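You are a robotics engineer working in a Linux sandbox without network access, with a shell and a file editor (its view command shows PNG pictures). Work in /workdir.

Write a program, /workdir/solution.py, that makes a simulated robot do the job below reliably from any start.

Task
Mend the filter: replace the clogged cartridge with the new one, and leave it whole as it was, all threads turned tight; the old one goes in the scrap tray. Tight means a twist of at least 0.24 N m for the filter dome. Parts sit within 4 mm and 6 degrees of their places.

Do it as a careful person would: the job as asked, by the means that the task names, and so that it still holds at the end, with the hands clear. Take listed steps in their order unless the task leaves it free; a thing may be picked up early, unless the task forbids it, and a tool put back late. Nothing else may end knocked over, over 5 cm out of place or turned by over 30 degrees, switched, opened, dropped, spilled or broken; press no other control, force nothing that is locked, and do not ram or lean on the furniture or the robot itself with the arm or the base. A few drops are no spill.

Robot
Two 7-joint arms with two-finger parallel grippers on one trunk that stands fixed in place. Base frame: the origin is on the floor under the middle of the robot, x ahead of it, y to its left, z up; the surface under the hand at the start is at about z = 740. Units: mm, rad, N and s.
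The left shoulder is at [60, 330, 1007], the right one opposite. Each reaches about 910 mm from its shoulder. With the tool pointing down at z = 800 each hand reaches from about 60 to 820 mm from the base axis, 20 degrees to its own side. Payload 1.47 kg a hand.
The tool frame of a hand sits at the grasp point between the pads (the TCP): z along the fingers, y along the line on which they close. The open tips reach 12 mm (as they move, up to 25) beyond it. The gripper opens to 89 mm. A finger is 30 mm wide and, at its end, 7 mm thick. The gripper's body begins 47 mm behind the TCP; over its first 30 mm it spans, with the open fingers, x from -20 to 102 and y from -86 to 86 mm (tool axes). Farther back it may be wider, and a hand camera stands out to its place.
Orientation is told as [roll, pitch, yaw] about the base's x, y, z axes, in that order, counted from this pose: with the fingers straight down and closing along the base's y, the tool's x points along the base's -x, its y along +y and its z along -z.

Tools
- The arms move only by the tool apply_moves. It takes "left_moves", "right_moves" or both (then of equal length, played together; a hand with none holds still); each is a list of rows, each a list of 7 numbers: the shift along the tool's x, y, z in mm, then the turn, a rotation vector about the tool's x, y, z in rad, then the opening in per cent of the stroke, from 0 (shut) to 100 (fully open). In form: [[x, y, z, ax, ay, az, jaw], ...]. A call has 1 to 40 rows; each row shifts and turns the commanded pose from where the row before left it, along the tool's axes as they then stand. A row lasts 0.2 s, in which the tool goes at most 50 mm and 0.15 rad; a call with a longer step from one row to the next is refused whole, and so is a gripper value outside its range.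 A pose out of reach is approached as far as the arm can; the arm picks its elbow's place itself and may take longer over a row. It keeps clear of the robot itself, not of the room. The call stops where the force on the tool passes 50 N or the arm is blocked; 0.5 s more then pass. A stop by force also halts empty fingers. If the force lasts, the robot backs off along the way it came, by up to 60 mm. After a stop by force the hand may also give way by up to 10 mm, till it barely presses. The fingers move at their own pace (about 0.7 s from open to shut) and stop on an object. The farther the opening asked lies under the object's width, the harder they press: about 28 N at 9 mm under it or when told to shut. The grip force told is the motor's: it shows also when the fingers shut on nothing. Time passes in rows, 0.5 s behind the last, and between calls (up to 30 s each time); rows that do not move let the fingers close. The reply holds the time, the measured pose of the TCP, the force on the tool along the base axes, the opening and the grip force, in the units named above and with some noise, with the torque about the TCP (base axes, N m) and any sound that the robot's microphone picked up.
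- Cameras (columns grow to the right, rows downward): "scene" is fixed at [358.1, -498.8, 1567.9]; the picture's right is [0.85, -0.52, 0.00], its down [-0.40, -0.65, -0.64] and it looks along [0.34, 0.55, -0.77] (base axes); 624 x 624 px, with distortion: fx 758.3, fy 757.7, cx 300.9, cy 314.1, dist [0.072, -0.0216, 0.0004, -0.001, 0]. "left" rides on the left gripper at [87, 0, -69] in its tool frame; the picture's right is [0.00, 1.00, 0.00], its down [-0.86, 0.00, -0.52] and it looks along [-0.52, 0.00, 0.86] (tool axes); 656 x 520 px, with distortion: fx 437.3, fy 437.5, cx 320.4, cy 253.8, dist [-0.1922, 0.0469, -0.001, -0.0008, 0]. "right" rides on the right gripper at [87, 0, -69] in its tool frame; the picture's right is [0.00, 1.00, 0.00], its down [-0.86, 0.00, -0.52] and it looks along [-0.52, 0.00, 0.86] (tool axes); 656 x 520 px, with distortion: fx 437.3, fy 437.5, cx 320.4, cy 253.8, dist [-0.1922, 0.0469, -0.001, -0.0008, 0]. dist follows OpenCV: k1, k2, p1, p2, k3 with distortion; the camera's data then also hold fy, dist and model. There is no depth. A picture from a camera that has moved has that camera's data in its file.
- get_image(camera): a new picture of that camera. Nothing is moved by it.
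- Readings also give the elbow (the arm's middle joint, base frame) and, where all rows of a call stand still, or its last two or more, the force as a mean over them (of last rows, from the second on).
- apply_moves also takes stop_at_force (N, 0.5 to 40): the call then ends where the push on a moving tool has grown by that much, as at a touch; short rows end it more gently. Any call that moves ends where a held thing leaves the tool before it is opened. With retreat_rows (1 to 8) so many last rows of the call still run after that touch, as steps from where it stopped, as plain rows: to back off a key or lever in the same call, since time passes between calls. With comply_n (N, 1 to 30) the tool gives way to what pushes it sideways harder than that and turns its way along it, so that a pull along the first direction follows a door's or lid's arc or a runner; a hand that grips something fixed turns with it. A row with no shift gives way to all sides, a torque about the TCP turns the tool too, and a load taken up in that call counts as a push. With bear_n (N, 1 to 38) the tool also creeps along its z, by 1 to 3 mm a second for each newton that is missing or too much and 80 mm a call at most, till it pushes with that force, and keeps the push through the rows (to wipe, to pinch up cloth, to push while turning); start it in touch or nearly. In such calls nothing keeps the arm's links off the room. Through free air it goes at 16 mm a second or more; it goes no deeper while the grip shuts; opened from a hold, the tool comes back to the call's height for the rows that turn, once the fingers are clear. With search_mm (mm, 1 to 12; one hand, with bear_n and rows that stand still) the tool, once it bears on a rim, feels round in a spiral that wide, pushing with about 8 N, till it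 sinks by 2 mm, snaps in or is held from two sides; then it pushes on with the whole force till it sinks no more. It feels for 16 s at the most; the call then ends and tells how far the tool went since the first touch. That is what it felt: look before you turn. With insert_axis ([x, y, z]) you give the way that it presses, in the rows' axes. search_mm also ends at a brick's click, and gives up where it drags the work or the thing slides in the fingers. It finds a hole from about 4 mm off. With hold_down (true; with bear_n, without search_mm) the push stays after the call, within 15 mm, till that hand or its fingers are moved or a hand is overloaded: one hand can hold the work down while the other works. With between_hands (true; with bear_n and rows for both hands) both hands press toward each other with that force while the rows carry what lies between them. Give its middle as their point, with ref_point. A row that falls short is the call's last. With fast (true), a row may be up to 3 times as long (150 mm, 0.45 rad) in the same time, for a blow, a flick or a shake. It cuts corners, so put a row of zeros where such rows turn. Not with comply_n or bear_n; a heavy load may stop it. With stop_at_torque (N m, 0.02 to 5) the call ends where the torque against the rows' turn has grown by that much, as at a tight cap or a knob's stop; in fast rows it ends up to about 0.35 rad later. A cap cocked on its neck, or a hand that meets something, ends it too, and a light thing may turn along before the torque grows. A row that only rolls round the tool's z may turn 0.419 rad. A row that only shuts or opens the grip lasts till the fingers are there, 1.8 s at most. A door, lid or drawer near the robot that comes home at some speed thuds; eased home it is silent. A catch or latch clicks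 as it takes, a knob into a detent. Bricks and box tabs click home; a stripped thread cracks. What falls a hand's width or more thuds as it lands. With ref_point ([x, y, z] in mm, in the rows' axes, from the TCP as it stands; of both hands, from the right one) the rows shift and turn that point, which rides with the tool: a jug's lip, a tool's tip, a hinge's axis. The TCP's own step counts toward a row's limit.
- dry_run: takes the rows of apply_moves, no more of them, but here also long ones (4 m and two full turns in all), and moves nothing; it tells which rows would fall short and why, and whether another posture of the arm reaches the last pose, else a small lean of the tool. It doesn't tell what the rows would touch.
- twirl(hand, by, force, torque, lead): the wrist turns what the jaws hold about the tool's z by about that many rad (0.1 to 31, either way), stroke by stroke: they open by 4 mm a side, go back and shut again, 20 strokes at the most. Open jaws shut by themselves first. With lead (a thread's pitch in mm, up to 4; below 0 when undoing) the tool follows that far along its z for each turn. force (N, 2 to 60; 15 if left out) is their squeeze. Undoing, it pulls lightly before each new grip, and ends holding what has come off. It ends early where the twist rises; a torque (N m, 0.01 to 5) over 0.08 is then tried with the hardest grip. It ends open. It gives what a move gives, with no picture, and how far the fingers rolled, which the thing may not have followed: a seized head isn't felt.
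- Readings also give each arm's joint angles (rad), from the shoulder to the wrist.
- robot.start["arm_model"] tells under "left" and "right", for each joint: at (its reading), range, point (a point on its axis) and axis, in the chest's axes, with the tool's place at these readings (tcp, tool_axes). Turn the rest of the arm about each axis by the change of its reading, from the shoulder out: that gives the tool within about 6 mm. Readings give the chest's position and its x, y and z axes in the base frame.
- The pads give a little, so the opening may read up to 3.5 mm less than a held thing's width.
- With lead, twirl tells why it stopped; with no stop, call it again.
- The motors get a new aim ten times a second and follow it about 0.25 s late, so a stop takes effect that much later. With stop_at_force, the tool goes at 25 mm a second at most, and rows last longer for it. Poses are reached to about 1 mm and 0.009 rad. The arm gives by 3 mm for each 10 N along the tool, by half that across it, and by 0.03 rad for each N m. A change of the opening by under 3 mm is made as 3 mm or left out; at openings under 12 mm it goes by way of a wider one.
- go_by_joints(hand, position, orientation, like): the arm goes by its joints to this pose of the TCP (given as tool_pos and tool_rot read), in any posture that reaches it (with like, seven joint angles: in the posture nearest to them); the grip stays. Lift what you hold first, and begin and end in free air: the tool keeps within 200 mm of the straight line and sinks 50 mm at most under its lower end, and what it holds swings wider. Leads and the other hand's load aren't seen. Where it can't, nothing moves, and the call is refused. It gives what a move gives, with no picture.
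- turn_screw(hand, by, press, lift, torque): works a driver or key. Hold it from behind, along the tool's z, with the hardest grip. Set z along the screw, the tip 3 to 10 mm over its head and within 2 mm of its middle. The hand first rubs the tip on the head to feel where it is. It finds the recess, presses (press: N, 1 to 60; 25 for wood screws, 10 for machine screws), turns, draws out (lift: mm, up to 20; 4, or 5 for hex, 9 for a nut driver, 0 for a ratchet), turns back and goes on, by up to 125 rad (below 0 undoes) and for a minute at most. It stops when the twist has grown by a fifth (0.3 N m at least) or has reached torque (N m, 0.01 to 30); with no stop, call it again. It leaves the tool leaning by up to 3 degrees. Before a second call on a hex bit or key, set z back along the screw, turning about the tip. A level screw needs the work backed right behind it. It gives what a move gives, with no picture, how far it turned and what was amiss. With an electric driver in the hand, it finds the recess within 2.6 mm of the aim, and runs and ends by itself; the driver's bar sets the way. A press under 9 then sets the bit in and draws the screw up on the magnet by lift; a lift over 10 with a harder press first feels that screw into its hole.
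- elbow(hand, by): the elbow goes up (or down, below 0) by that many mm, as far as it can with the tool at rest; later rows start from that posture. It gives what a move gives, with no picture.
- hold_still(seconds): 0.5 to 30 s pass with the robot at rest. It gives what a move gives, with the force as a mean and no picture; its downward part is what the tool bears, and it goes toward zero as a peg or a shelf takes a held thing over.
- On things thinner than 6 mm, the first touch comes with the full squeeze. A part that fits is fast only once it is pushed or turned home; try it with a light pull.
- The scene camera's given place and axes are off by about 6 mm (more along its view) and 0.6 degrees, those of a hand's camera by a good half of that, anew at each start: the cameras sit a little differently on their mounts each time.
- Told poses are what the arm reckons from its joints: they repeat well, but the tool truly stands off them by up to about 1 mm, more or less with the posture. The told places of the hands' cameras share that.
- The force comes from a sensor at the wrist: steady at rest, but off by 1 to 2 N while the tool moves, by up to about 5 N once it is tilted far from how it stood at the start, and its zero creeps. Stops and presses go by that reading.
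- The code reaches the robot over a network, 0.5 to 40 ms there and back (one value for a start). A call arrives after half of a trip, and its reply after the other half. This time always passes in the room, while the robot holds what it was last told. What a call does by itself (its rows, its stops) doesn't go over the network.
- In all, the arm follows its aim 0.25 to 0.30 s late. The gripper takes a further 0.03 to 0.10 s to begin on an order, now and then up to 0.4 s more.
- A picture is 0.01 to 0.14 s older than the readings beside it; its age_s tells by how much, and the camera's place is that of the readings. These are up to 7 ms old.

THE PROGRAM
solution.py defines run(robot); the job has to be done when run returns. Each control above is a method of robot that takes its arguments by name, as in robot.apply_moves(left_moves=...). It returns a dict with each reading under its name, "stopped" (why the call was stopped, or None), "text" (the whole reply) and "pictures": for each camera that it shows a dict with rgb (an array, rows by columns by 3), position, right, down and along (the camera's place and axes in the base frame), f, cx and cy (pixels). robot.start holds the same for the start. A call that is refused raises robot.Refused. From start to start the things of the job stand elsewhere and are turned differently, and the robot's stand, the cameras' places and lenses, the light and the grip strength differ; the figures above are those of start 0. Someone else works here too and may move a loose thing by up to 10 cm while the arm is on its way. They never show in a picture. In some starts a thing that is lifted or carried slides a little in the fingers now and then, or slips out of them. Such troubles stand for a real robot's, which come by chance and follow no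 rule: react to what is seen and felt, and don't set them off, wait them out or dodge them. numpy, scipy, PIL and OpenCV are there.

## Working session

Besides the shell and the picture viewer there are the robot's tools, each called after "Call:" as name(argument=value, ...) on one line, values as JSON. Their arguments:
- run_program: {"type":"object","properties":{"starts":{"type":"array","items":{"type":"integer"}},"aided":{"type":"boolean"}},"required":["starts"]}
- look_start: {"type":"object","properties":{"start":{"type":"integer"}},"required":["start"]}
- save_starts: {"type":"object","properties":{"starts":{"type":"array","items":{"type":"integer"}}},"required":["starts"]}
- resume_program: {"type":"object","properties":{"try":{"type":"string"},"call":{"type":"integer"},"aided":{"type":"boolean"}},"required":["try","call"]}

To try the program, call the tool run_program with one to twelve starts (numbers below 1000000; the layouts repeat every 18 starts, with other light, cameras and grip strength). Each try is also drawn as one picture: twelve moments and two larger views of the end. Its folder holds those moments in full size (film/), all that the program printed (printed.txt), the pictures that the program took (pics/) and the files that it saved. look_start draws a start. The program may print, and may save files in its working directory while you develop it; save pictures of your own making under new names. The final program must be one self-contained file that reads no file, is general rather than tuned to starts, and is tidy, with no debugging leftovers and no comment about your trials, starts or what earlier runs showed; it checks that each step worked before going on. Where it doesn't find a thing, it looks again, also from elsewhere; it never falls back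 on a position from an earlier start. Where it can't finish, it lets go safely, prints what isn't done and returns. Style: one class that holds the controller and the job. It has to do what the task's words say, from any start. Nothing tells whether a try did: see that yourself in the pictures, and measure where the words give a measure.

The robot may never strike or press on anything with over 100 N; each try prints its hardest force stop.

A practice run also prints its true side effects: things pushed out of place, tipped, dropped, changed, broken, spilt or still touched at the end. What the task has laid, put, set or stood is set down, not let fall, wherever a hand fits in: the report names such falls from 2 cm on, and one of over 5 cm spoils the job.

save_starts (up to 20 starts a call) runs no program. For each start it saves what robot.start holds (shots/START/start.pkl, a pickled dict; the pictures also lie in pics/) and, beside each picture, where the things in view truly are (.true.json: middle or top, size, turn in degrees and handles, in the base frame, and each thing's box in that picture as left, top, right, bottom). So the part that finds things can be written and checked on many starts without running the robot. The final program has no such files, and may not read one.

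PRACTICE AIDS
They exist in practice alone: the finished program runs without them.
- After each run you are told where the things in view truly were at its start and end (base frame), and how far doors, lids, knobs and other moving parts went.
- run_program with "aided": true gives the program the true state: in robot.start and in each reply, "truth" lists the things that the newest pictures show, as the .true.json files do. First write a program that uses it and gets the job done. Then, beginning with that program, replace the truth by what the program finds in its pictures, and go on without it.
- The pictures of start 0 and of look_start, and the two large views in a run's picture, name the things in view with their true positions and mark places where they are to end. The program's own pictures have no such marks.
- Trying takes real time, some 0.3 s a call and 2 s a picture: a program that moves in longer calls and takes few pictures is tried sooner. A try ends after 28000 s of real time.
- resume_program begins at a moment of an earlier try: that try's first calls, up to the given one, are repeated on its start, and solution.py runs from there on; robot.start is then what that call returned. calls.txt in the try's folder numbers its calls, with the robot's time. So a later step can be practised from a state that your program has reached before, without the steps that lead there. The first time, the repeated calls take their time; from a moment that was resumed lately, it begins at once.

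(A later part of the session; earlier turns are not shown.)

```bash
cd /workdir && sed -n 1,520p solution.py
```

```text
"""Mends the water filter: dome and cage off, clogged cartridge to the tray, new one in, cage on, dome on and tight.

Things are found by fitting models of their shapes to the hand cameras' pictures. Units: mm, rad and N."""
from functools import lru_cache

import cv2
import numpy as np
from scipy.spatial.transform import Rotation

TABLE = 740.0
UP = np.array([0.0, 0.0, 1.0])
BLUE, BROWN, RED, PALE, LATTICE, PLEATS, WOOD, ANY = range(8)


def cartridge(paper):
    return [(0, 8, 7.2, 20.6, BLUE), (8, 92, 7, 20.4, paper), (92, 100.2, 7.3, 20.8, BLUE)]


# Every thing is a stack of pieces: (bottom, top, bore, radius, look), in mm from its foot.
# A piece with three more numbers is a rounded rectangle: (middle x, half x, half y) of its core.
SHAPES = {
    "dome": [(0, 18, 32.2, 35.8, BLUE), (18, 122, 0, 35.4, ANY), (122, 126.6, 0, 35.7, BLUE),
             (126.6, 152.6, 0, 18.4, BLUE)],
    "cage": [(0, 6, 22, 25.3, PALE), (6, 92.1, 0, 25.1, LATTICE), (92.1, 101.3, 7.6, 25.4, PALE),
             *[(z, z + 2.4, 22, 25.4, PALE) for z in (26.9, 48.9, 70.9)]],
    "stopper": [(0, 16, 0, 6.3, BLUE), (16, 27.7, 0, 13.5, BLUE)],
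    "old cartridge": cartridge(BROWN),
    "new cartridge": cartridge(PLEATS),
    "base": [(0, 22.7, 0, 28, PALE, 27.3, 54, 26.6), (24, 37.4, 27.1, 31.8, PALE), (24, 46.5, 0, 5.4, PALE)],
    "tray": [(0, 39, 0, 14, RED, 0, 61, 51)],
}
SPOUT = (0, 141, 0, 8, ANY, 117, 33, 0)
TWINS = {"old cartridge": "new cartridge", "new cartridge": "old cartridge"}
FLAT = ("base", "tray")
# A height on each thing's axis, and the look that a picture must show there.
MARKS = {"dome": (130, BLUE), "cage": (50, LATTICE), "stopper": (20, BLUE), "old cartridge": (96, BLUE),
         "new cartridge": (96, BLUE), "base": (24, PALE), "tray": (40, RED)}


# ---- Geometry

def unit(vectors):
    return vectors / (np.linalg.norm(vectors, axis=-1, keepdims=True) + 1e-9)


def ramp(values, zero, one):
    return np.clip((values - zero) / (one - zero), 0, 1)


def turn(vector):
    return Rotation.from_rotvec(vector).as_matrix()


def frame(origin, rotation=np.eye(3)):
    pose = np.eye(4)
    pose[:3, :3], pose[:3, 3] = rotation, origin
    return pose


def carry(pose, points):
    return points @ pose[:3, :3].T + pose[:3, 3]


def tilt_of(pose):
    return np.arccos(np.clip(pose[2, 2], -1, 1))


def height_of(name):
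    return max(piece[1] for piece in SHAPES[name])


def middle_of(name, pose):
    return carry(pose, UP * height_of(name) / 2)


def upended(name, pose):
    return pose @ frame(height_of(name) * UP, turn([np.pi, 0, 0]))


def lowest(name, pose):
    """The height of the lowest point of a round thing."""
    tilt = tilt_of(pose)
    return pose[2, 3] + min(z * np.cos(tilt) - piece[3] * np.sin(tilt) for piece in SHAPES[name] for z in piece[:2])


# ---- Finding things in pictures

def project(view, points):
    """Pixels of points of the base frame."""
    local = (points - view["camera"][:3, 3]) @ view["camera"][:3, :3]
    depth = np.maximum(local[..., 2], 1.0)
    x, y = local[..., 0] / depth, local[..., 1] / depth
    k1, k2, p1, p2, k3 = view["dist"]
    r2 = np.minimum(x * x + y * y, 2.0)
    gain = 1 + r2 * (k1 + r2 * (k2 + r2 * k3))
    bent = np.stack([x * gain + 2 * p1 * x * y + p2 * (r2 + 2 * x * x),
                     y * gain + 2 * p2 * x * y + p1 * (r2 + 2 * y * y)], -1)
    return bent * view["focal"] + view["centre"]


def sample(image, pixels):
    """Interpolated values at pixels; zero outside the picture."""
    flat = pixels.reshape(-1, 2).astype(np.float32)
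    padded = np.resize(flat, (len(flat) // 512 + 1, 512, 2))
    values = cv2.remap(image, padded, None, cv2.INTER_LINEAR)
    return values.reshape(-1, *image.shape[2:])[:len(flat)].reshape(*pixels.shape[:-1], *image.shape[2:])


def chroma(rgb):
    """Red over blue and red over green, as logarithms: nearly free of the brightness."""
    logs = np.log(cv2.GaussianBlur(rgb.astype(np.float32), (0, 0), 1.2) + 6)
    return logs[..., :1] - logs[..., [2, 1]]


def make_view(picture, mount, wood, tool=None, gap=0.0):
    """A picture with its corrected camera and a map for every look; wood is the table's chroma."""
    rgb = picture["rgb"].astype(np.float32)
    told = frame(picture["position"], np.transpose([picture[k] for k in ("right", "down", "along")]))
    view = {"told": told, "camera": told @ mount, "dist": picture["dist"],
            "focal": np.array([picture["f"], picture["fy"]]), "centre": np.array([picture["cx"], picture["cy"]])}
    warmth, redness = np.moveaxis(chroma(rgb) - wood, -1, 0)
    light = cv2.GaussianBlur(rgb.mean(2), (0, 0), 1.0)
    blue, red = ramp(warmth, -0.35, -0.55), ramp(redness, 0.55, 0.75)
    brown = ramp(redness, 0.1, 0.2) * (1 - red)
    shade = np.log(np.percentile(light, 70) / (light + 1)).clip(0, 0.8)
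    pale = ramp(warmth - 0.2 * shade, -0.08, -0.16) * (1 - blue)
    lattice = ramp(np.sqrt(np.abs(cv2.cornerMinEigenVal(np.log(light + 20), 21))), 0.02, 0.05) * (1 - blue)
    pleats = (1 - blue) * (1 - brown) * (1 - red)
    table = pleats * (1 - pale) * ramp(light, 35, 55)
    view["looks"] = np.float32([blue, brown, red, pale, lattice, pleats, table])
    view["colour"] = np.dstack([cv2.GaussianBlur(rgb, (0, 0), 0.7), warmth]).astype(np.float32)
    view["clear"] = np.pad(np.ones((rgb.shape[0] - 8, rgb.shape[1] - 8), np.float32), 4)
    for side in (-1, 1) if tool is not None else ():
        corners = [(x, side * (gap / 2 + y), z) for x in (-17, 17)
                   for y, z in ((-1, tip_of(gap) + 1), (10, tip_of(gap) + 1), (-1, -50), (45, -50))]
        pixels = project(view, carry(tool, np.array(corners)))
        cv2.fillConvexPoly(view["clear"], cv2.convexHull(pixels.round().astype(np.int32)), 0)
    return view


def tip_of(gap):
    """How far the fingertips reach beyond the TCP at this opening."""
    return 25 - 13 * (gap / 89) ** 2.3


def girth(piece, count):
    """Points round a piece at height zero and the outward directions there."""
    angles = (np.arange(count) + 0.5) * 2 * np.pi / count
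    out = np.c_[np.cos(angles), np.sin(angles), np.zeros(count)]
    if len(piece) == 5:
        return piece[3] * out, out
    middle, half = np.array([piece[5], 0, 0]), np.array([*piece[6:], 0])
    rays = out * (half + piece[3]) * 1.2
    core = np.clip(rays, -half, half)
    out = unit(rays - core)
    return middle + core + piece[3] * out, out


@lru_cache(None)
def edge_table(name):
    """Points that may show as edges; per row: place, outward, end (-1, 1, 0 on a wall), bare, tint, bore.

    The tint is 1 on blue pieces, -1 on red ones and 0 on others."""
    rows = []
    for piece in SHAPES[name]:
        bottom, top, bore, radius, look = piece[:5]
        points, out = girth(piece, 48 if len(piece) == 5 else 96)
        step, tint = 1 if radius > 10 else 3, (look == BLUE) - (look == RED)
        for z, end in ((bottom, -1), (top, 1)):
            covers = [other[4] for other in SHAPES[name]
                      if len(piece) == 5 and other[0] < z + end < other[1] and other[3] > radius - 3]
            bare = not covers
            if look in (BLUE, PALE, RED) and look not in covers:
                rows += [(*p + z * UP, *o, end, bare, tint, 0) for p, o in zip(points[::step], out[::step])]
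            if bore and bare:
                rows += [(*bore * o + z * UP, *-o, end, 1, 0, 1) for o in out[::1 if bore > 10 else 2]]
        if len(piece) == 5 and look != ANY:
            rows += [(*p + z * UP, *o, 0, 0, tint, 0)
                     for z in np.arange(bottom + 2, top - 1, 3.0) for p, o in zip(points, out)]
    return np.array(rows, float)


def hidden(points, eye, name, pose):
    """Which points the thing hides from the eye."""
    inverse = np.linalg.inv(pose)
    start = carry(inverse, points)
    ray = carry(inverse, eye) - start + 1e-6
    result = np.zeros(len(points), bool)
    for bottom, top, bore, radius, *_ in (piece for piece in SHAPES[name] if len(piece) == 5):
        ends = np.sort((np.array([[bottom + 0.3], [top - 0.3]]) - start[:, 2]) / ray[:, 2], 0).clip(0, 1)
        nearest = np.clip(-(start * ray)[:, :2].sum(1) / (ray[:, :2] ** 2).sum(1), *ends)
        spans = np.linalg.norm(start[:, :2] + np.vstack([ends, nearest])[..., None] * ray[:, :2], axis=-1)
        result |= (ends[1] > ends[0]) & (spans[2] < radius - 0.6) & (spans.max(0) > bore + 0.6)
    return result


def edges_in_view(view, name, pose, others):
    """For each edge point in view: its place on the thing, its pixel, the outward normal and its tint."""
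    table = edge_table(name)
    points, out, (end, bare, tint, bore) = table[:, :3], table[:, 3:6], table[:, 6:].T
    eye = view["camera"][:3, 3]
    sight = carry(np.linalg.inv(pose), eye) - points
    facing = (unit(sight[:, :2]) * out[:, :2]).sum(1)
    wall, face = facing > 0, end * unit(sight)[:, 2] > np.where(bare > 0, 0, 0.5)
    rim = np.where(bare > 0, wall != face, wall & ~face)
    keep = np.where(end == 0, np.abs(facing) < 0.066, np.where(bore > 0, face, rim))
    if name in FLAT:
        keep = (keep | face & (tint == 0)) & (end > 0)
    points, out, end, tint, wall = (column[keep] for column in (points, out, end, tint, wall))
    along = np.where(end[:, None] == 0, UP, np.cross(UP, out))
    inward = np.where((wall & (end != 0))[:, None], -end[:, None] * UP, -out)
    world = carry(pose, points)
    pixels = project(view, world)
    normal = unit(project(view, carry(pose, points + along)) - pixels)[:, ::-1] * [1, -1]
    normal *= -np.sign((normal * (project(view, carry(pose, points + inward)) - pixels)).sum(1))[:, None]
    seen = sample(view["clear"], pixels) > 0.9
    for other, place in [(name, pose), *others]:
        seen &= ~hidden(world, eye, other, place)
    return points[seen], pixels[seen], normal[seen], tint[seen]


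def slide(views, name, pose, others, span):
    """The shifts of the pose, within span (x, y, z), that lay its edges on the most contrast; the best three."""
    shifts = np.stack(np.meshgrid(*[np.arange(-half, half + 0.1, 1.5) for half in span]), -1).reshape(-1, 3)
    votes = np.zeros(len(shifts))
    for view in views:
        points, _, normal, tint = edges_in_view(view, name, pose, others)
        if len(points) > 12:
            pixels = project(view, carry(pose, points) + shifts[:, None])
            inside, outside = (sample(view["colour"], pixels + step * normal) for step in (-3, 3))
            contrast = np.linalg.norm((inside - outside)[..., :3], axis=-1) / (inside[..., :3].mean(-1) + 40)
            votes += (ramp(contrast, 0.05, 0.25) * np.where(tint, ramp(tint * inside[..., 3], -0.1, -0.3), 1)).sum(1)
    chosen = []
    for _ in range(3 if votes.any() else 0):
        chosen.append(shifts[np.argmax(votes)])
        votes[np.linalg.norm(shifts - chosen[-1], axis=1) < 3] = 0
    return [frame(shift) @ pose for shift in chosen]


def match_edges(view, name, pose, others, reach):
    """For each edge point in view: its place on the thing, the normal, the edge found and its strength."""
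    points, pixels, normal, tint = edges_in_view(view, name, pose, others)
    if len(points) < 12:
        return np.zeros((0, 3)), np.zeros((0, 2)), np.zeros((0, 2)), np.zeros(0)
    tangent = normal[:, ::-1] * [1, -1]
    steps = np.arange(-reach - 3, reach + 4)
    line = pixels[:, None] + steps[:, None] * normal[:, None]
    profile = sum(sample(view["colour"], line + shift * tangent[:, None]) for shift in (-1.5, 0, 1.5)) / 3
    slope = np.linalg.norm(profile[:, 3:-1, :3] - profile[:, 1:-3, :3], axis=2)
    strength = (slope / (profile[:, 2:-2, :3].mean(2) + 40))[:, 1:-1]
    tint = tint[:, None]
    inside, outside = tint * profile[:, 1:-5, 3], tint * profile[:, 5:-1, 3]
    border = np.maximum(ramp(outside - inside, 0.0, 0.15), 0.7 * ramp(outside, -0.45, -0.6))
    border = np.where(tint > 0, border, ramp(outside, -0.5, -0.3))
    strength *= np.where(tint, border * ramp(inside, -0.1, -0.3), 1)
    strength *= (slope[:, 1:-1] >= slope[:, :-2]) & (slope[:, 1:-1] >= slope[:, 2:])
    best = np.argmax(np.sqrt(strength) * (1 - 0.5 * (steps[3:-3] / reach) ** 2), 1)
    index = np.arange(len(points))
    before, peak, after = (slope[index, best + k] for k in range(3))
    offset = steps[3:-3][best] + np.clip((after - before) / (2 * (2 * peak - before - after) + 1e-6), -0.5, 0.5)
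    return points, normal, pixels + offset[:, None] * normal, ramp(strength[index, best], 0.03, 0.12)


def fit(views, name, pose, spread, others=(), mount=None, reaches=(12, 9, 6, 4, 3, 3)):
    """Pull the thing's edges onto those of the pictures; gives the pose and the share of edges that agree.

    spread is how far the pose may go: across (mm), up (mm), tilt (rad), turn (rad).
    With mount, the camera's place on the hand is fitted too, and that array is updated."""
    middle = middle_of(name, pose)
    scale = np.r_[np.repeat(spread, [2, 1, 2, 1]), [] if mount is None else [4, 4, 6, 0.007, 0.007, 0.007]]

    def placed(state):
        value = state * scale
        if mount is not None:
            mount[:] = frame(value[6:9], turn(value[9:]))
            for view in views:
                view["camera"] = view["told"] @ mount
        return frame(middle + value[:3], turn(value[3:6])) @ frame(-middle) @ pose

    def misses(state):
        place = placed(state)
        return np.concatenate([((project(view, carry(place, points)) - found) * normal).sum(1)
                               for view, (points, normal, found, _) in zip(views, matches)])

    state = np.zeros(len(scale))
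    for reach in reaches:
        matches = [match_edges(view, name, placed(state), others, reach) for view in views]
        strength = np.concatenate([match[3] for match in matches])
        if not len(strength):
            return pose, 0.0
        slopes = np.transpose([(misses(state + 1e-3 * step) - misses(state)) / 1e-3 for step in np.eye(len(state))])
        for softness in (reach / 2, reach / 4):
            miss = misses(state)
            weighted = slopes.T * strength / (1 + (miss / softness) ** 2) / 2.0 ** 2
            state -= np.linalg.solve(weighted @ slopes + np.eye(len(state)), weighted @ miss + state)
    return placed(state), np.mean(strength * np.exp(-misses(state) ** 2))


@lru_cache(None)
def patch_table(name):
    """Points with a look to expect; per row: place, facing, look, wanted. Round things turn x to the eye."""
    pieces = SHAPES[name]
    if name in FLAT:
        return np.array([(*p + pieces[0][1] * UP + step * o, *UP, pieces[0][4], step < 0)
                         for p, o in zip(*girth(pieces[0], 20)) for step in (-9, 9)], float)
    rows = []
    for bottom, top, bore, radius, look in pieces[:3 if name == "cage" else None]:
        if look == ANY:
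            continue
        narrow = radius < 0.7 * max(piece[3] for piece in pieces)
        shy = UP * narrow * (1 if bottom else -1)
        for z in np.linspace(bottom, top, 2 * min(3, int((top - bottom) // 14) + 1) * (look != PALE) + 1)[1::2]:
            outs = [np.array([np.cos(a), np.sin(a), 0]) for a in (-0.7, 0, 0.7)]
            rows += [(*radius * o + z * UP, *o + shy, look, 1) for o in outs]
            if look != PLEATS and not narrow:
                rows += [(0, side * (radius + 6), z, 0, 0, 0, PALE if look == LATTICE else look, 0) for side in (-1, 1)]
        for z, end in ((bottom, -1), (top, 1)):
            if z in (0, height_of(name)):
                rows += [(0, 0, z + end * 8, 0.5, 0, 0, look, 0)] * (look == BLUE and narrow)
                rows += [(*0.8 * radius * o + z * UP, *end * UP, look, 1)
                         for o in girth((0,) * 5, 6)[1] if bore < radius / 2]
                rows += [(side * (radius + 4), 0, z + 5 * end, 0.3, 0, -side * end, look, 0)
                         for side in (-1, 1) if not narrow]
    return np.array(rows, float)


def likeness(view, name, origins, rotations):
    """How well the colours of the picture agree with the thing in each of many poses (0 to 1)."""
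    table = patch_table(name)
    sight = unit(view["camera"][:3, 3] - origins - rotations[:, :, 2] * height_of(name) / 2)
    if name not in FLAT:
        side = unit(np.cross(rotations[:, :, 2], sight))
        rotations = np.stack([np.cross(side, rotations[:, :, 2]), side, rotations[:, :, 2]], -1)
    pixels = project(view, origins[:, None] + table[:, :3] @ rotations.transpose(0, 2, 1))
    facing = np.einsum("nij,ni->nj", rotations, sight) @ table[:, 3:6].T
    weight = np.where(table[:, 3:6].any(1), facing.clip(0, 1), 0.5)
    agree = np.zeros(weight.shape)
    for look in set(table[:, 6]):
        agree[:, table[:, 6] == look] = sample(view["looks"][int(look)], pixels[:, table[:, 6] == look])
    agree = 0.4 + sample(view["clear"], pixels) * (np.where(table[:, 7] > 0, agree, 1 - agree) - 0.4)
    shares = [(weight * agree)[:, rows].sum(1) / (weight[:, rows].sum(1) + 1e-6)
              for rows in (table[:, 7] == 0, table[:, 7] > 0)]
    return shares[1] * (0.4 + 0.6 * shares[0])


def guesses(views, name, tilt, support, places, others, count):
    """The likeliest poses with this tilt on a support of this height, over the given places; with their likeness."""
    mark, look = MARKS[name]
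    rise = -lowest(name, frame([0, 0, 0], turn([0, tilt, 0])))
    seeds = np.c_[places, np.full(len(places), support + rise + mark * np.cos(tilt))]
    level = tilt in (0, np.pi)
    marked = np.zeros(len(seeds))
    for view in views:
        shown = view["clear"] if level and name != "tray" else cv2.blur(view["looks"][look], (9, 9))
        visible = sample(shown, project(view, seeds)) > 0.5
        for other, place in others if name not in FLAT else ():
            visible[visible] = ~hidden(seeds[visible], view["camera"][:3, 3], other, place)
        marked += visible
    seeds = seeds[marked >= len(views) / 2]
    headings = 1 if level and name not in FLAT else 16 if name == "stopper" else 36
    found = []
    for heading in np.arange(headings if len(seeds) else 0) * 2 * np.pi / headings:
        rotation = turn(heading * UP) @ turn([0, tilt, 0])
        origins = seeds - mark * rotation[:, 2]
        scores = np.mean([likeness(view, name, origins, np.tile(rotation, (len(seeds), 1, 1))) for view in views], 0)
        found += [(scores[k], frame(origins[k], rotation)) for k in np.argsort(-scores)[:60] if scores[k] > 0.4]
    chosen, ends = [], []
    for score, pose in sorted(found, key=lambda item: -item[0]):
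        these = carry(pose, np.array([[0, 0, 0], [60, 0, 0] if name in FLAT else [0, 0, height_of(name)]]))
        if len(chosen) < count and all(np.abs(these - those).max() > 11 for those in ends):
            chosen.append((score, pose))
            ends.append(these)
    return chosen


def agreement(views, name, pose):
    """The thing's likeness in this pose; zero if it would lie in the table."""
    like = np.mean([likeness(view, name, pose[None, :3, 3], pose[None, :3, :3]) for view in views])
    return like * ramp(lowest(name, pose), TABLE - 16, TABLE - 4)


def in_cartridge(point, others):
    places = [carry(np.linalg.inv(pose), point) for name, pose in others if name in TWINS]
    return any(np.hypot(x, y) < 20 and -2 < z < 102 for x, y, z in places)


def best_fit(views, name, poses, others):
    """Fit each of the poses; gives the best with its score (0 to 1).

    What looks more like its twin scores nothing, nor does a stopper that is but the cap of a cartridge."""
    best = (None, 0.0)
    for guess in poses:
        pose, share = fit(views, name, guess, (8, 0.5, 0.002, 0.15) if name in FLAT else (8, 6, 0.2, 0.2), others)
        own, twin = (agreement(views, kind, pose) for kind in (name, TWINS.get(name, name)))
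        if own >= twin and not (name == "stopper" and in_cartridge(carry(pose, 22 * UP), others)):
            best = max(best, (pose, share * own), key=lambda item: item[1])
    return best


def track(views, name, pose, others, either_end=False):
    """The pose near the expected one that fits best, or None. Height and tilt change only on clear evidence."""
    spin = 0.08 if name in FLAT or tilt_of(pose) > 0.5 else 0.001
    fits = []
    for start in [pose] + [upended(name, pose)] * either_end:
        across = [start, *slide(views, name, start, others, (10.5, 10.5, 0))]
        around = [] if name in FLAT else [start, *slide(views, name, start, others, (6, 6, 9))]
        tries = [(guess, (4, 0.2, 0.001, spin), 0.1) for guess in across]
        tries += [(guess, (4, 4, tilt, tilt), bonus) for guess in around for tilt, bonus in ((0.001, 0.04), (0.1, 0))]
        for guess, spread, bonus in tries:
            found, share = fit(views, name, guess, spread, others, reaches=(7, 5, 4, 3, 3))
            fits.append((share + bonus - 0.08 * (found[2, 3] > start[2, 3] + 4), share, found))
    _, share, pose = max(fits, key=lambda item: item[0])
    colours = agreement(views, name, pose)
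    needed = max(0.42, 0.95 - colours) if name in FLAT else 0.42 if colours > 0.2 else 0.5 if name == "cage" else 0.6
    return pose if share > needed else None


# ---- The hands, the table and the plan of the job

DOWN = np.diag([-1.0, 1.0, -1.0])
SIDES = {"left": 1, "right": -1}
OPEN = 88.8
WRIST = np.array([0, 0, -276.0])
REACH = 722
CELL = 5
GRID = np.stack(np.meshgrid(np.arange(150, 1000, CELL), np.arange(-700, 701, CELL), indexing="ij"), -1)

# The height of each part's foot when it is in place, in the order of the work.
SEATS = {"old cartridge": TABLE + 24, "new cartridge": TABLE + 24, "cage": TABLE + 26, "stopper": TABLE + 111,
         "dome": TABLE + 24}
THREAD_START, THREAD_PITCH, TWIST = TABLE + 34, 4.0, 0.34
HELIX = np.array([0, 0, THREAD_PITCH / (2 * np.pi), 0, 0, 1])
# The rims that a part's foot must pass on its way in: the thing that has the rim, and its height on that thing.
RIMS = {"new cartridge": [("base", 46.5)], "cage": [("new cartridge", 100.2), ("base", 37.4)],
        "stopper": [("cage", 98.2)], "dome": [("base", 37.4)]}
COVERS = {"old cartridge": ("cage", "dome"), "new cartridge": ("cage", "dome"), "cage": ("dome",), "stopper": ("dome",)}
# The TCP's heights on the part's axis and the part's width there: taken from its top, its side and its foot.
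KNOB_HEIGHT, KNOB_WIDTH = 157.6, 37.6
CARTRIDGE_GRIPS = [([78], 41), ([82, 55], 41), ([], 41)]
GRIPS = {"dome": [([KNOB_HEIGHT], KNOB_WIDTH), ([108, 75, 35], 71), ([8], 71.6)],
         "cage": [([80], 50.5), ([85, 60, 25], 50.5), ([4], 50.5)],
         "stopper": [([42], 27), ([29], 27), ([-16], 12.6)],
         "old cartridge": CARTRIDGE_GRIPS, "new cartridge": CARTRIDGE_GRIPS}
# How far the tool may pitch over the table, with its camera down and up.
PITCHES = (-0.46, 1.33)
NUDGES = [np.zeros(2)] + [radius * np.array([np.cos(angle), np.sin(angle)])
                          for radius in (1.2, 2.4) for angle in np.array([0, 3, 1, 4, 2, 5]) * np.pi / 3 + radius]


def swing_to(axis):
    """The rotation vector that takes the vertical to this axis."""
    return unit(np.cross(UP, axis)) * np.arccos(np.clip(axis[2], -1, 1))


def pose_of(aim):
    """An aim is the TCP's place, the tool's swing from the vertical (2 numbers) and its unwrapped yaw."""
    return frame(aim[:3], turn([aim[3], aim[4], 0]) @ turn(aim[5] * UP) @ DOWN)


def aim_of(pose, near_yaw):
    swing = swing_to(-pose[:3, 2])
    rest = turn(-swing) @ pose[:3, :3] @ DOWN @ turn(-near_yaw * UP)
    return np.r_[pose[:3, 3], swing[:2], near_yaw + np.arctan2(rest[1, 0], rest[0, 0])]


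def shifted(aim, shift):
    return aim + np.r_[shift, 0, 0, 0]


def backed(aim, distance):
    return shifted(aim, -distance * pose_of(aim)[:3, 2])


def between(start, goal, step, angle=0.13):
    """Evenly spaced aims after start, up to the goal."""
    change = goal - start
    count = int(np.ceil(max(np.linalg.norm(change[:3]) / step, np.linalg.norm(change[3:]) / angle, 1)))
    return [start + change * (k + 1) / count for k in range(count)]


def apart(one, other):
    """How far two aims differ, in mm; a radian counts as 125 mm."""
    return max(np.linalg.norm((one - other)[:3]), 125 * np.linalg.norm((one - other)[3:]))


def span(one, other):
    """The distance between points as seen from above."""
    return np.linalg.norm(one[..., :2] - other[..., :2], axis=-1)


def cells_of(points):
    return ((points[..., :2] - GRID[0, 0]) / CELL).round().astype(np.int32).clip(0, np.array(GRID.shape[:2]) - 1)


def depth_of(mask):
    """For each cell of the grid, how far it lies inside the mask."""
    return CELL * cv2.distanceTransform(np.pad(mask, 1).astype(np.uint8), cv2.DIST_L2, 5)[1:-1, 1:-1]


def relief(name, pose):
    """The height of a thing's top over each cell of the grid; zero beside it."""
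    heights = np.zeros(GRID.shape[:2], np.float32)
    for piece in SHAPES[name] + [SPOUT] * (name == "base"):
        points = carry(pose, np.vstack([girth(piece, 24)[0] + z * UP for z in piece[:2]]))
        layer = np.zeros_like(heights)
        cv2.fillConvexPoly(layer, cv2.convexHull(cells_of(points)[:, ::-1].copy()), float(points[:, 2].max()))
        heights = np.maximum(heights, layer)
    return heights


def hand_outline(gap):
    """Points on the fingers, the gripper's body, the camera and the wrist, in the tool's frame."""
    tip, half = tip_of(gap), gap / 2
    points = [(x, side * (half + y), z) for side in (-1, 1) for x in (-15, 0, 15)
              for y, z in ((1, tip), (7, tip), (16, -14))]
    points += [(x, y, -47) for x in (-20, 20) for y in np.linspace(-1, 1, 9) * max(half + 42, 70)]
    points += [(x, y, z) for x in (45, 75, 102) for y in (-30, 0, 30) for z in (-47, -90)]
    points += [(*55 * out[:2], z) for out in girth((0,) * 5, 12)[1] for z in (-78, -120, -170, -220, -280)]
    return np.array(points, float)
```

```bash
cd /workdir && sed -n 520,980p solution.py
```

```text
def part_outline(name):
    return np.vstack([girth(piece, 12)[0] * share + z * UP for piece in SHAPES[name] for share in (0.4, 1)
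                      for z in np.linspace(piece[0], piece[1], 2 + int(piece[1] - piece[0]) // 25)])


def fits_in_hand(name, height, angle):
    """Whether the part stays clear of the gripper's body when taken at this height and angle."""
    return lowest(name, frame([0, 0, 0], turn([0, np.pi - abs(angle), 0])) @ frame(-height * UP)) > -44


def pitch_in(grip):
    """The angle of a held part in the hand: zero when held from its top, positive with its top to the camera."""
    return (np.arctan2(grip[0, 2], -grip[2, 2]) + 2.4) % (2 * np.pi) - 2.4


def can_stand(grip):
    return PITCHES[0] - 0.08 < pitch_in(grip) < PITCHES[1] + 0.08


def settled(name, pose):
    """The pose, set plumb and on its support if it is nearly so. A cartridge is the same either way up."""
    if name in TWINS and tilt_of(pose) > np.pi / 2:
        pose = upended(name, pose)
    if name in FLAT or tilt_of(pose) > 0.07:
        return pose
    foot = middle_of(name, pose) - UP * height_of(name) / 2
    support = min((TABLE, TABLE + 4, SEATS[name]), key=lambda height: abs(height - foot[2]))
    return frame(np.r_[foot[:2], support if abs(support - foot[2]) < 2 else foot[2]])


class FilterMender:
    """Swaps the filter's cartridge. Each step is chosen from where the things were last seen to be.

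    A step that goes wrong raises RuntimeError; the hand is then emptied and all things are looked at anew."""

    def __init__(self, robot):
        self.robot = robot
        self.readings = dict(robot.start)
        self.hand = "left"
        self.shoulders = {hand: np.add(robot.start["chest position"], [60, 330 * side, 0])
                          for hand, side in SIDES.items()}
        self.aims = {hand: self.measured_aim(hand) for hand in SIDES}
        self.gaps = {hand: OPEN for hand in SIDES}
        self.mounts = {}  # for each camera: the correction of its told place
        self.woods = {}  # for each camera: the table's chroma
        self.first_views, self.view = [], None
        self.votes = np.zeros((2, *GRID.shape[:2]))  # for each cell: how often seen, how often as bare table
        self.low = np.zeros(GRID.shape[:2], bool)  # the cells round the base, the tray and the dish
        self.where = {}  # the pose of each thing that is not lost
        self.last_seen = {}
        self.doubted = []  # the things to look at before the next step
        self.tried = []  # the grasps that have failed since the last good one
        self.held = self.grip = self.width = None  # the part in the hand, its pose there and its width
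        self.surveyed = self.pressed = self.tight = False
        self.failures = 0
        self.chance = np.random.default_rng(0)

    # ---- The arms

    @property
    def aim(self):
        return self.aims[self.hand]

    def reading(self, name):
        return np.array(self.readings[f"{self.hand}_{name}"])

    def tool(self, hand=None):
        """The measured pose of a tool."""
        position, angles = (self.readings[f"{hand or self.hand}_tool_{name}"] for name in ("pos", "rot"))
        return frame(position, Rotation.from_euler("xyz", angles).as_matrix() @ DOWN)

    def bearing(self, point, hand=None):
        offset = point - self.shoulders[hand or self.hand]
        return np.arctan2(offset[1], offset[0])

    def yaw_at(self, point, twist=0.5):
        """The yaw at which the wrist's last joint stands this far from its end."""
        return self.bearing(point) + SIDES[self.hand] * twist

    def measured_aim(self, hand):
        tool, twist = self.tool(hand), self.readings[f"{hand}_joint angles"][6] + 3.05
        return aim_of(tool, self.bearing(carry(tool, WRIST), hand) + SIDES[hand] * twist)

    def command(self, control, **arguments):
        """Call a control that moves the hand; gives the reason why it stopped, if any."""
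        reply = getattr(self.robot, control)(**arguments)
        self.readings.update(reply)
        measured = self.measured_aim(self.hand)
        if np.abs(measured - self.aim)[3:].max() < 0.012:
            measured[3:] = self.aim[3:]
        self.aims[self.hand] = measured
        stop = reply["stopped"] or ""
        if self.held and ("left the tool" in stop or self.reading("finger_gap") < 0.7 * self.width):
            name = self.held
            self.note_drop()
            raise RuntimeError(f"the {name} slipped out of the fingers")
        return stop

    def rows(self, start, aims):
        rows, jaw = [], min(100.0, 100 * self.gaps[self.hand] / OPEN)
        for before, after in zip([start, *aims], aims):
            change = np.linalg.inv(pose_of(before)) @ pose_of(after)
            rows.append([*change[:3, 3].tolist(), *Rotation.from_matrix(change[:3, :3]).as_rotvec().tolist(), jaw])
        return rows

    def follow(self, start, aims, **limits):
        self.aims[self.hand] = aims[-1]
        return self.command("apply_moves", **{f"{self.hand}_moves": self.rows(start, aims)}, **limits)

    def move(self, *goals, step=30, angle=0.13, **limits):
        """Move straight through the goals, as far as the arm reaches; gives True if one of the limits ended it."""
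        path = [self.aim]
        for goal in (*goals, *goals[-1:] * (0 if limits else 2)):
            path += between(path[-1], goal, step, angle)
        for first in range(1, len(path), 40):
            batch = path[first:first + 40]
            stop = self.follow(path[first - 1] if first > 1 else self.aim, batch, **limits)
            if stop and limits and "passed its limit" not in stop and "blocked" not in stop:
                return True
            if stop:
                self.failures += 3
                retreat = path[max(0, np.argmin([apart(self.aim, aim) for aim in path]) - 3)]
                self.follow(self.aim, between(self.aim, retreat, 15))
                raise RuntimeError(f"the {self.hand} arm was stopped: {stop}")
            if apart(self.aim, batch[-1]) > 25:
                break
        return False

    def set_gap(self, gap):
        self.gaps[self.hand] = min(gap, OPEN)
        self.move(self.aim)

    def feel_to(self, goal, force=3, step=3):
        """Move slowly till the goal or a touch; gives how far short of the goal the hand is."""
        self.move(goal, step=step, stop_at_force=force)
        return apart(self.aim, goal)

    def trim(self, local, point):
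        """Bring a point of the tool's frame exactly to a point of the room."""
        for _ in range(3):
            miss = point - carry(self.tool(), local)
            if np.linalg.norm(miss[:2]) < 0.45 and abs(miss[2]) < 1:
                break
            self.move(shifted(self.aim, 0.8 * miss))

    def stretch(self, aim):
        return np.linalg.norm(carry(pose_of(aim), WRIST) - self.shoulders[self.hand])

    def raise_elbow(self):
        """Bring the elbow back up if it has swung out to the side."""
        shoulder = self.shoulders[self.hand]
        axis, elbow = unit(carry(self.tool(), WRIST) - shoulder), self.reading("elbow") - shoulder
        across = elbow - (elbow @ axis) * axis
        if np.linalg.norm(across) - across @ unit(UP - axis[2] * axis) > 45:
            self.command("elbow", hand=self.hand, by=200.0)

    def leaned(self, aim):
        """The aim, leaning toward the shoulder about the held part's foot as far as the arm's reach demands."""
        pose = pose_of(aim)
        pivot = carry(pose, self.grip[:3, 3]) if self.held else aim[:3]
        axis = unit(np.cross(pivot - self.shoulders[self.hand], UP))
        for lean in np.arange(0, 0.6, 0.01):
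            result = aim_of(frame(pivot, turn(lean * axis)) @ frame(-pivot) @ pose, aim[5])
            if self.stretch(result) <= REACH:
                break
        return result

    # ---- Finding a clear way

    def free(self):
        """The cells that the pictures showed as bare table."""
        return self.votes[1] >= np.maximum(1, 0.4 * self.votes[0])

    def unknown(self):
        """How deep each cell lies under things that are not of the job, or behind them."""
        return depth_of(~self.free() & ~self.low & (GRID[..., 0] > 330))

    def terrain(self, without=None):
        """The height to keep above, for each cell.

        An unknown thing is taken to be as steep as the leaflet; a lost part, to stand where it was or on the filter."""
        unknown = self.unknown()
        heights = TABLE + np.minimum(8 * ~self.free() + 25 * (unknown > 0) + 2.8 * unknown, 270).astype(np.float32)
        moving = [name for one in (without, self.held) if one for name in (one, *self.riders(one))]
        for name, pose in self.where.items():
            if name not in moving:
                heights = np.maximum(heights, relief(name, pose))
        for name in set(self.lost()) - {"stopper"}:
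            for place in (self.last_seen[name], self.where["base"][:3, 3]):
                heights = np.maximum(heights, relief(name, frame(np.r_[place[:2], SEATS[name] + 15])))
        return cv2.dilate(heights, cv2.getStructuringElement(cv2.MORPH_ELLIPSE, (5, 5)))

    def outline(self, gap=None):
        if self.held:
            return np.vstack([hand_outline(self.width), carry(self.grip, part_outline(self.held))])
        return hand_outline(gap or OPEN)

    def forearm(self, pose):
        """Points under the forearm, with the elbow low and swung to either side."""
        wrist = carry(pose, WRIST)
        inward = (self.shoulders[self.hand] - wrist) / 2
        elbows = inward + np.outer([-200, -100, 0, 100, 200], unit(np.cross(inward, UP))) + 60 * UP
        return np.vstack([wrist + share * elbows - 55 * UP for share in (0.2, 0.4, 0.6, 0.8)])

    def headroom(self, aims, outline, terrain):
        """How far the outline and the forearm stay above the terrain at each aim."""
        points = np.array([np.vstack([carry(pose, outline), self.forearm(pose)]) for pose in map(pose_of, aims)])
        cells = cells_of(points)
        return (points[..., 2] - terrain[cells[..., 0], cells[..., 1]]).min(1)

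    def travel(self, goal, step=30, strict=True):
        """Go to the goal, or as near above it as is clear, on the lowest of several routes."""
        self.raise_elbow()
        margin = 16 if not self.held else 30 if self.held in ("dome", "stopper") else 48
        terrain, outline, start = self.terrain(), self.outline(), self.aim
        aside = unit(np.cross((goal - start)[:3], UP))
        routes = []
        for detour in (0, -80, 80, -160, 160) if self.held and span(start, goal) > 60 else (0,):
            via = shifted((start + goal) / 2, detour * aside)
            path = np.array([start, *between(start, via, 25), *between(via, goal, 25)])
            needed = np.maximum(path[:, 2] - self.headroom(path, outline, terrain) + margin, min(start[2], goal[2]))
            needed[[0, -1]] = np.maximum(needed[[0, -1]], path[[0, -1], 2])
            path[:, 2] = cv2.dilate(np.minimum(np.maximum.accumulate(needed),
                                               np.maximum.accumulate(needed[::-1])[::-1]), np.ones(3)).ravel()
            awkward = max(self.stretch(aim) for aim in path) > REACH + 60 or via[0] < 330 * (detour != 0)
            cost = path[:, 2].mean() + 0.2 * abs(detour) + 200 * awkward
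            routes.append((cost, [*path, np.r_[goal[:2], needed[-1], goal[3:]]]))
        route = [self.leaned(aim) for aim in min(routes, key=lambda route: route[0])[1]]
        self.move(*route, step=step)
        if strict and apart(self.aim, route[-1]) > 25:
            raise RuntimeError(f"the {self.hand} arm did not reach its goal")

    def choose(self, aims, costs):
        """The index of the cheapest aim that suits the arm."""
        costs = np.array(costs, float)
        for index, aim in enumerate(aims):
            twist = SIDES[self.hand] * (aim[5] - self.bearing(carry(pose_of(aim), WRIST)))
            stretch = self.stretch(aim)
            costs[index] += (2 * abs(twist - 0.5) + 200 * max(0, 0.1 - twist, twist - 5.7)
                             + max(0, stretch - REACH) + 0.5 * max(0, 430 - stretch))
        order = np.argsort(costs + self.chance.uniform(0, 3 * self.failures, len(costs)))
        for index in order[:10]:
            over = self.leaned(shifted(aims[index], 40 * UP))
            rows = self.rows(self.aim, between(self.aim, over, 100, 0.4) + [self.leaned(aims[index])])
            if "fall short" not in self.robot.dry_run(**{f"{self.hand}_moves": rows})["text"]:
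                return index
        return order[0]

    def yaws(self, point):
        return [self.yaw_at(point, twist) for twist in np.arange(0.5, 5.8, 0.3)]

    def reaches(self, hand, points, limit=690):
        """Whether points are in the hand's reach, not far over on the other hand's side, and not beyond the tray."""
        middle = self.where["base"][1, 3] if "base" in self.where else 0
        end = self.where["tray"][1, 3] - 110 if "tray" in self.where else -np.inf
        across = points[..., 1]
        return (span(points, self.shoulders[hand]) < limit) & (SIDES[hand] * (across - middle) > -130) & (across > end)

    def hand_for(self, point, wanted="left"):
        nearest = min(SIDES, key=lambda hand: span(point, self.shoulders[hand]))
        return next((hand for hand in (wanted, *SIDES) if self.reaches(hand, point)), nearest)

    def use(self, hand, point):
        """Make this the working hand, after taking the other one out of its way to the point."""
        self.hand = "right" if hand == "left" else "left"
        side = SIDES[self.hand]
        if side * (self.aim[1] - point[1]) < 320 or self.aim[2] < 1000:
            rest = np.array([470, side * max(side * point[1] + 340, side * self.aim[1]), 1030])
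            self.travel(np.r_[rest, 0, 0, self.yaw_at(rest, 0.8)])
        self.hand = hand

    # ---- Seeing

    def view_of(self, camera, picture):
        hand = () if camera == "scene" else (self.tool(camera), self.readings[f"{camera}_finger_gap"])
        if camera not in self.woods:
            view = make_view(picture, np.eye(4), 0, *hand)
            pixels = project(view, np.dstack([GRID, np.full(GRID.shape[:2], TABLE)])[36:110, 70:210])
            shown = pixels[sample(view["clear"], pixels) > 0.9]
            self.woods[camera] = np.median(sample(chroma(picture["rgb"]), shown), 0)
        return make_view(picture, self.mounts.get(camera, np.eye(4)), self.woods[camera], *hand)

    def look(self, camera=None):
        camera = camera or self.hand
        self.readings.update(self.robot.get_image(camera=camera))
        if self.held:
            self.update(self.held, self.tool() @ self.grip)
        self.view = self.view_of(camera, self.readings["pictures"][camera])
        return self.view

    def look_from(self, point, twist=0.5, swing=(0, 0)):
        self.travel(np.r_[point, swing, self.yaw_at(point, twist)], strict=False)
        return self.look()

    def chart(self, views):
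        """Note which cells these views show, and which of them as bare table."""
        for view in views:
            pixels = project(view, np.dstack([GRID, np.full(GRID.shape[:2], TABLE)]))
            shown = sample(view["clear"], pixels) > 0.9
            self.votes += [shown, shown & (sample(view["looks"][WOOD], pixels) > 0.6)]

    def others(self, name, moved_to=None):
        """The other things with their poses; with moved_to, as they would be if this thing had gone there."""
        riders = [] if moved_to is None else self.riders(name)
        return [(other, moved_to @ np.linalg.inv(self.where[name]) @ pose if other in riders else pose)
                for other, pose in self.where.items() if other != name]

    def riders(self, name):
        """The things that go along when this one moves."""
        if name == "base":
            return [part for part in SEATS if part != self.held and self.on_axis(part)]
        if name == "cage" and {"cage", "stopper"} <= set(self.where):
            in_hole = np.linalg.norm(self.where["stopper"][:3, 3] - carry(self.where["cage"], 88 * UP)) < 12
            return ["stopper"] * bool(in_hole)
        return []

    def update(self, name, pose):
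        self.where.update([*self.others(name, pose), (name, pose)])
        if name in FLAT:
            self.low |= depth_of(relief(name, pose) == 0) < 25

    def forget(self, name):
        for one in [name, *self.riders(name)] if name in self.where else ():
            self.last_seen[one] = middle_of(one, self.where.pop(one))

    def lost(self):
        return [name for name in reversed(SEATS) if self.surveyed and name not in self.where]

    def sees(self, name):
        """Whether the newest view shows the thing where it is expected; if so its pose is refined."""
        pose = track([self.view], name, self.where[name], self.others(name))
        if pose is not None:
            self.update(name, pose)
        return pose is not None

    def confirm(self, name):
        if not self.sees(name):
            raise RuntimeError(f"the {name} is not where it was")

    def rests(self, name):
        """The ways in which a thing may have come to rest: its tilt, the height of its lowest point, and where."""
        anywhere = self.unknown() < 35
        if name in FLAT:
            return [(0, TABLE, anywhere)]
        base = self.where["base"]
        off_base = depth_of(relief("base", base) == 0)
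        supports = (TABLE + 1, anywhere & (off_base > 0)), (TABLE + 23, off_base < 30)
        tilts = (0, 1.15, 1.57, np.pi) if name == "stopper" else (0, 0.6, 1.25, 1.57, 1.85, np.pi)
        rests = [(tilt, *support) for tilt in (tilts[:4] if name in TWINS else tilts) for support in supports]
        if name != "stopper":
            return rests + [(tilt, TABLE + height, span(GRID, base[:3, 3]) < 40)
                            for tilt in (0, 0.3) for height in (24, 36, 48, 75, 100, 125)]
        for pose in (self.where[part] for part in ("cage", *TWINS) if part in self.where):
            ways = [(tilt, 0) for tilt in tilts] + [(0, 16), (0, 6), (0.4, 8)] if tilt_of(pose) < 0.2 else []
            rests += [(tilt, pose[2, 3] + 101 - depth, span(GRID, pose[:3, 3]) < 25) for tilt, depth in ways]
        return rests

    def candidates(self, views, name, rests, allowed):
        screens = [(other, pose) for other, pose in self.others(name) if name not in COVERS.get(other, ())]
        found = [item for tilt, support, region in rests
                 for item in guesses(views, name, tilt, support, GRID[allowed & region], screens, 6)]
        return [pose for _, pose in sorted(found, key=lambda item: -item[0])[:36]]

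    def best_of(self, views, name, poses):
        fits = [best_fit(views, name, [pose], self.others(name, pose)) for pose in poses]
        return max(fits, key=lambda item: item[1], default=(None, 0.0))

    def inspect(self, name):
        """Close views of the thing from several sides."""
        top = max(relief(one, self.where[one]).max() for one in (name, *self.riders(name)))
        point = np.r_[middle_of(name, self.where[name])[:2], max(top + 45, TABLE + 170)]
        outward = unit(np.r_[(point - self.shoulders[self.hand])[:2], 0])
        views = []
        for back, lean, twist in ((60, 0.3, 0.5), (10, 0, 2.7), (10, 0, 1.6), (10, 0, 0.5)):
            swing = lean * np.cross(outward, UP)[:2]
            views.append(self.look_from(point - back * outward + 60 * lean * UP, twist, swing))
        return views

    def calibrate(self, views, name, poses):
        """Fit the camera's place on the hand together with the pose of a standing thing."""
        for guess in poses[:3]:
            mount = np.eye(4)
            pose, share = fit(views, name, guess, (20, 0.3, 0.002, 0.1 if name in FLAT else 1e-4), mount=mount,
                              reaches=(45, 40, 32, 25, 20, 16, 12, 9, 6, 4, 3, 3))
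            if share > 0.5 and np.linalg.norm(mount[:3, 3]) < 25:
                self.mounts[self.hand] = mount
                return [pose]
        return []

    def lookouts(self, name):
        """Sets of wide views to search in: from over the thing's last place, then on a tour of the table."""
        middle = self.where["base"][1, 3] if "base" in self.where else 0
        tour = [np.array([x, middle + y, TABLE]) for y in (0, 250, -250) for x in (430, 650)]
        hints = [self.last_seen[name]] if name in self.last_seen else []
        if not self.surveyed:
            yield self.first_views
        for point in hints + tour:
            self.use(self.hand_for(point), point)
            x, y, _ = point - turn(self.yaw_at(point) * UP) @ [130, 0, 0]
            yield [self.look_from(np.array([max(x, 300), y, np.clip(self.aim[2], 1020, 1080)]))]

    def measure(self, name, rough, rests, hand):
        """Look closely at what may be the thing; if it is, note its pose and give the views."""
        point = middle_of(name, rough)
        known, low = dict(self.where), self.low.copy()
        try:
            self.update(name, rough)
            self.use(hand or self.hand_for(point), point)
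            views = self.inspect(name)
        finally:
            self.where, self.low = known, low
        pose = self.identify(views, name, rough, rests)
        if pose is None:
            return None
        self.update(name, settled(name, pose))
        return views

    def identify(self, views, name, rough, rests):
        """The thing's pose near the rough one, or None if the close views don't show it there."""
        poses = self.candidates(views, name, rests, span(GRID, middle_of(name, rough)) < 120) + [rough]
        if self.hand not in self.mounts:
            poses = self.calibrate(views, name, poses)
        pose, score = self.best_of(views, name, poses)
        if score > 0.15:
            refined = track(views, name, settled(name, pose), self.others(name, pose), name == "cage")
            if refined is not None:
                pose, score = refined, max(score, self.best_of(views, name, [refined])[1])
        return pose if score > (0.25 if name == "cage" else 0.33) else None

    def locate(self, name, rests=None, hand=None):
        """Search for a thing and measure it from close by; gives the close views, or None if it isn't found."""
        rests = rests or self.rests(name)
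        allowed = np.any([self.reaches(one, GRID, 770) for one in SIDES if hand in (one, None)], 0)
        for wide in self.lookouts(name):
            for _ in range(2):
                hits = [self.best_of([view], name, self.candidates([view], name, rests, allowed)) for view in wide]
                rough, score = max(hits, key=lambda item: item[1])
                if score < 0.15:
                    break
                views = self.measure(name, rough, rests, hand)
                if views:
                    return views
                allowed &= span(GRID, carry(rough, MARKS[name][0] * UP)) > 45
        return None

    def presume(self, name):
        """Expect a lost stopper in the cage, and a part that fell from over the filter back on it."""
        axis = self.where["base"][:3, 3]
        if name == "stopper":
            if "cage" in self.where:
                self.where[name] = self.where["cage"] @ frame(85 * UP)
        elif span(self.last_seen[name], axis) < 50:
            self.where[name] = frame(np.r_[axis[:2], THREAD_START if name == "dome" else SEATS[name]])

    def check(self, name):
        """Make sure of a thing's place with a close look, and search for it if it isn't there."""
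        if name not in self.where:
            self.presume(name)
        if self.covered(name):
```

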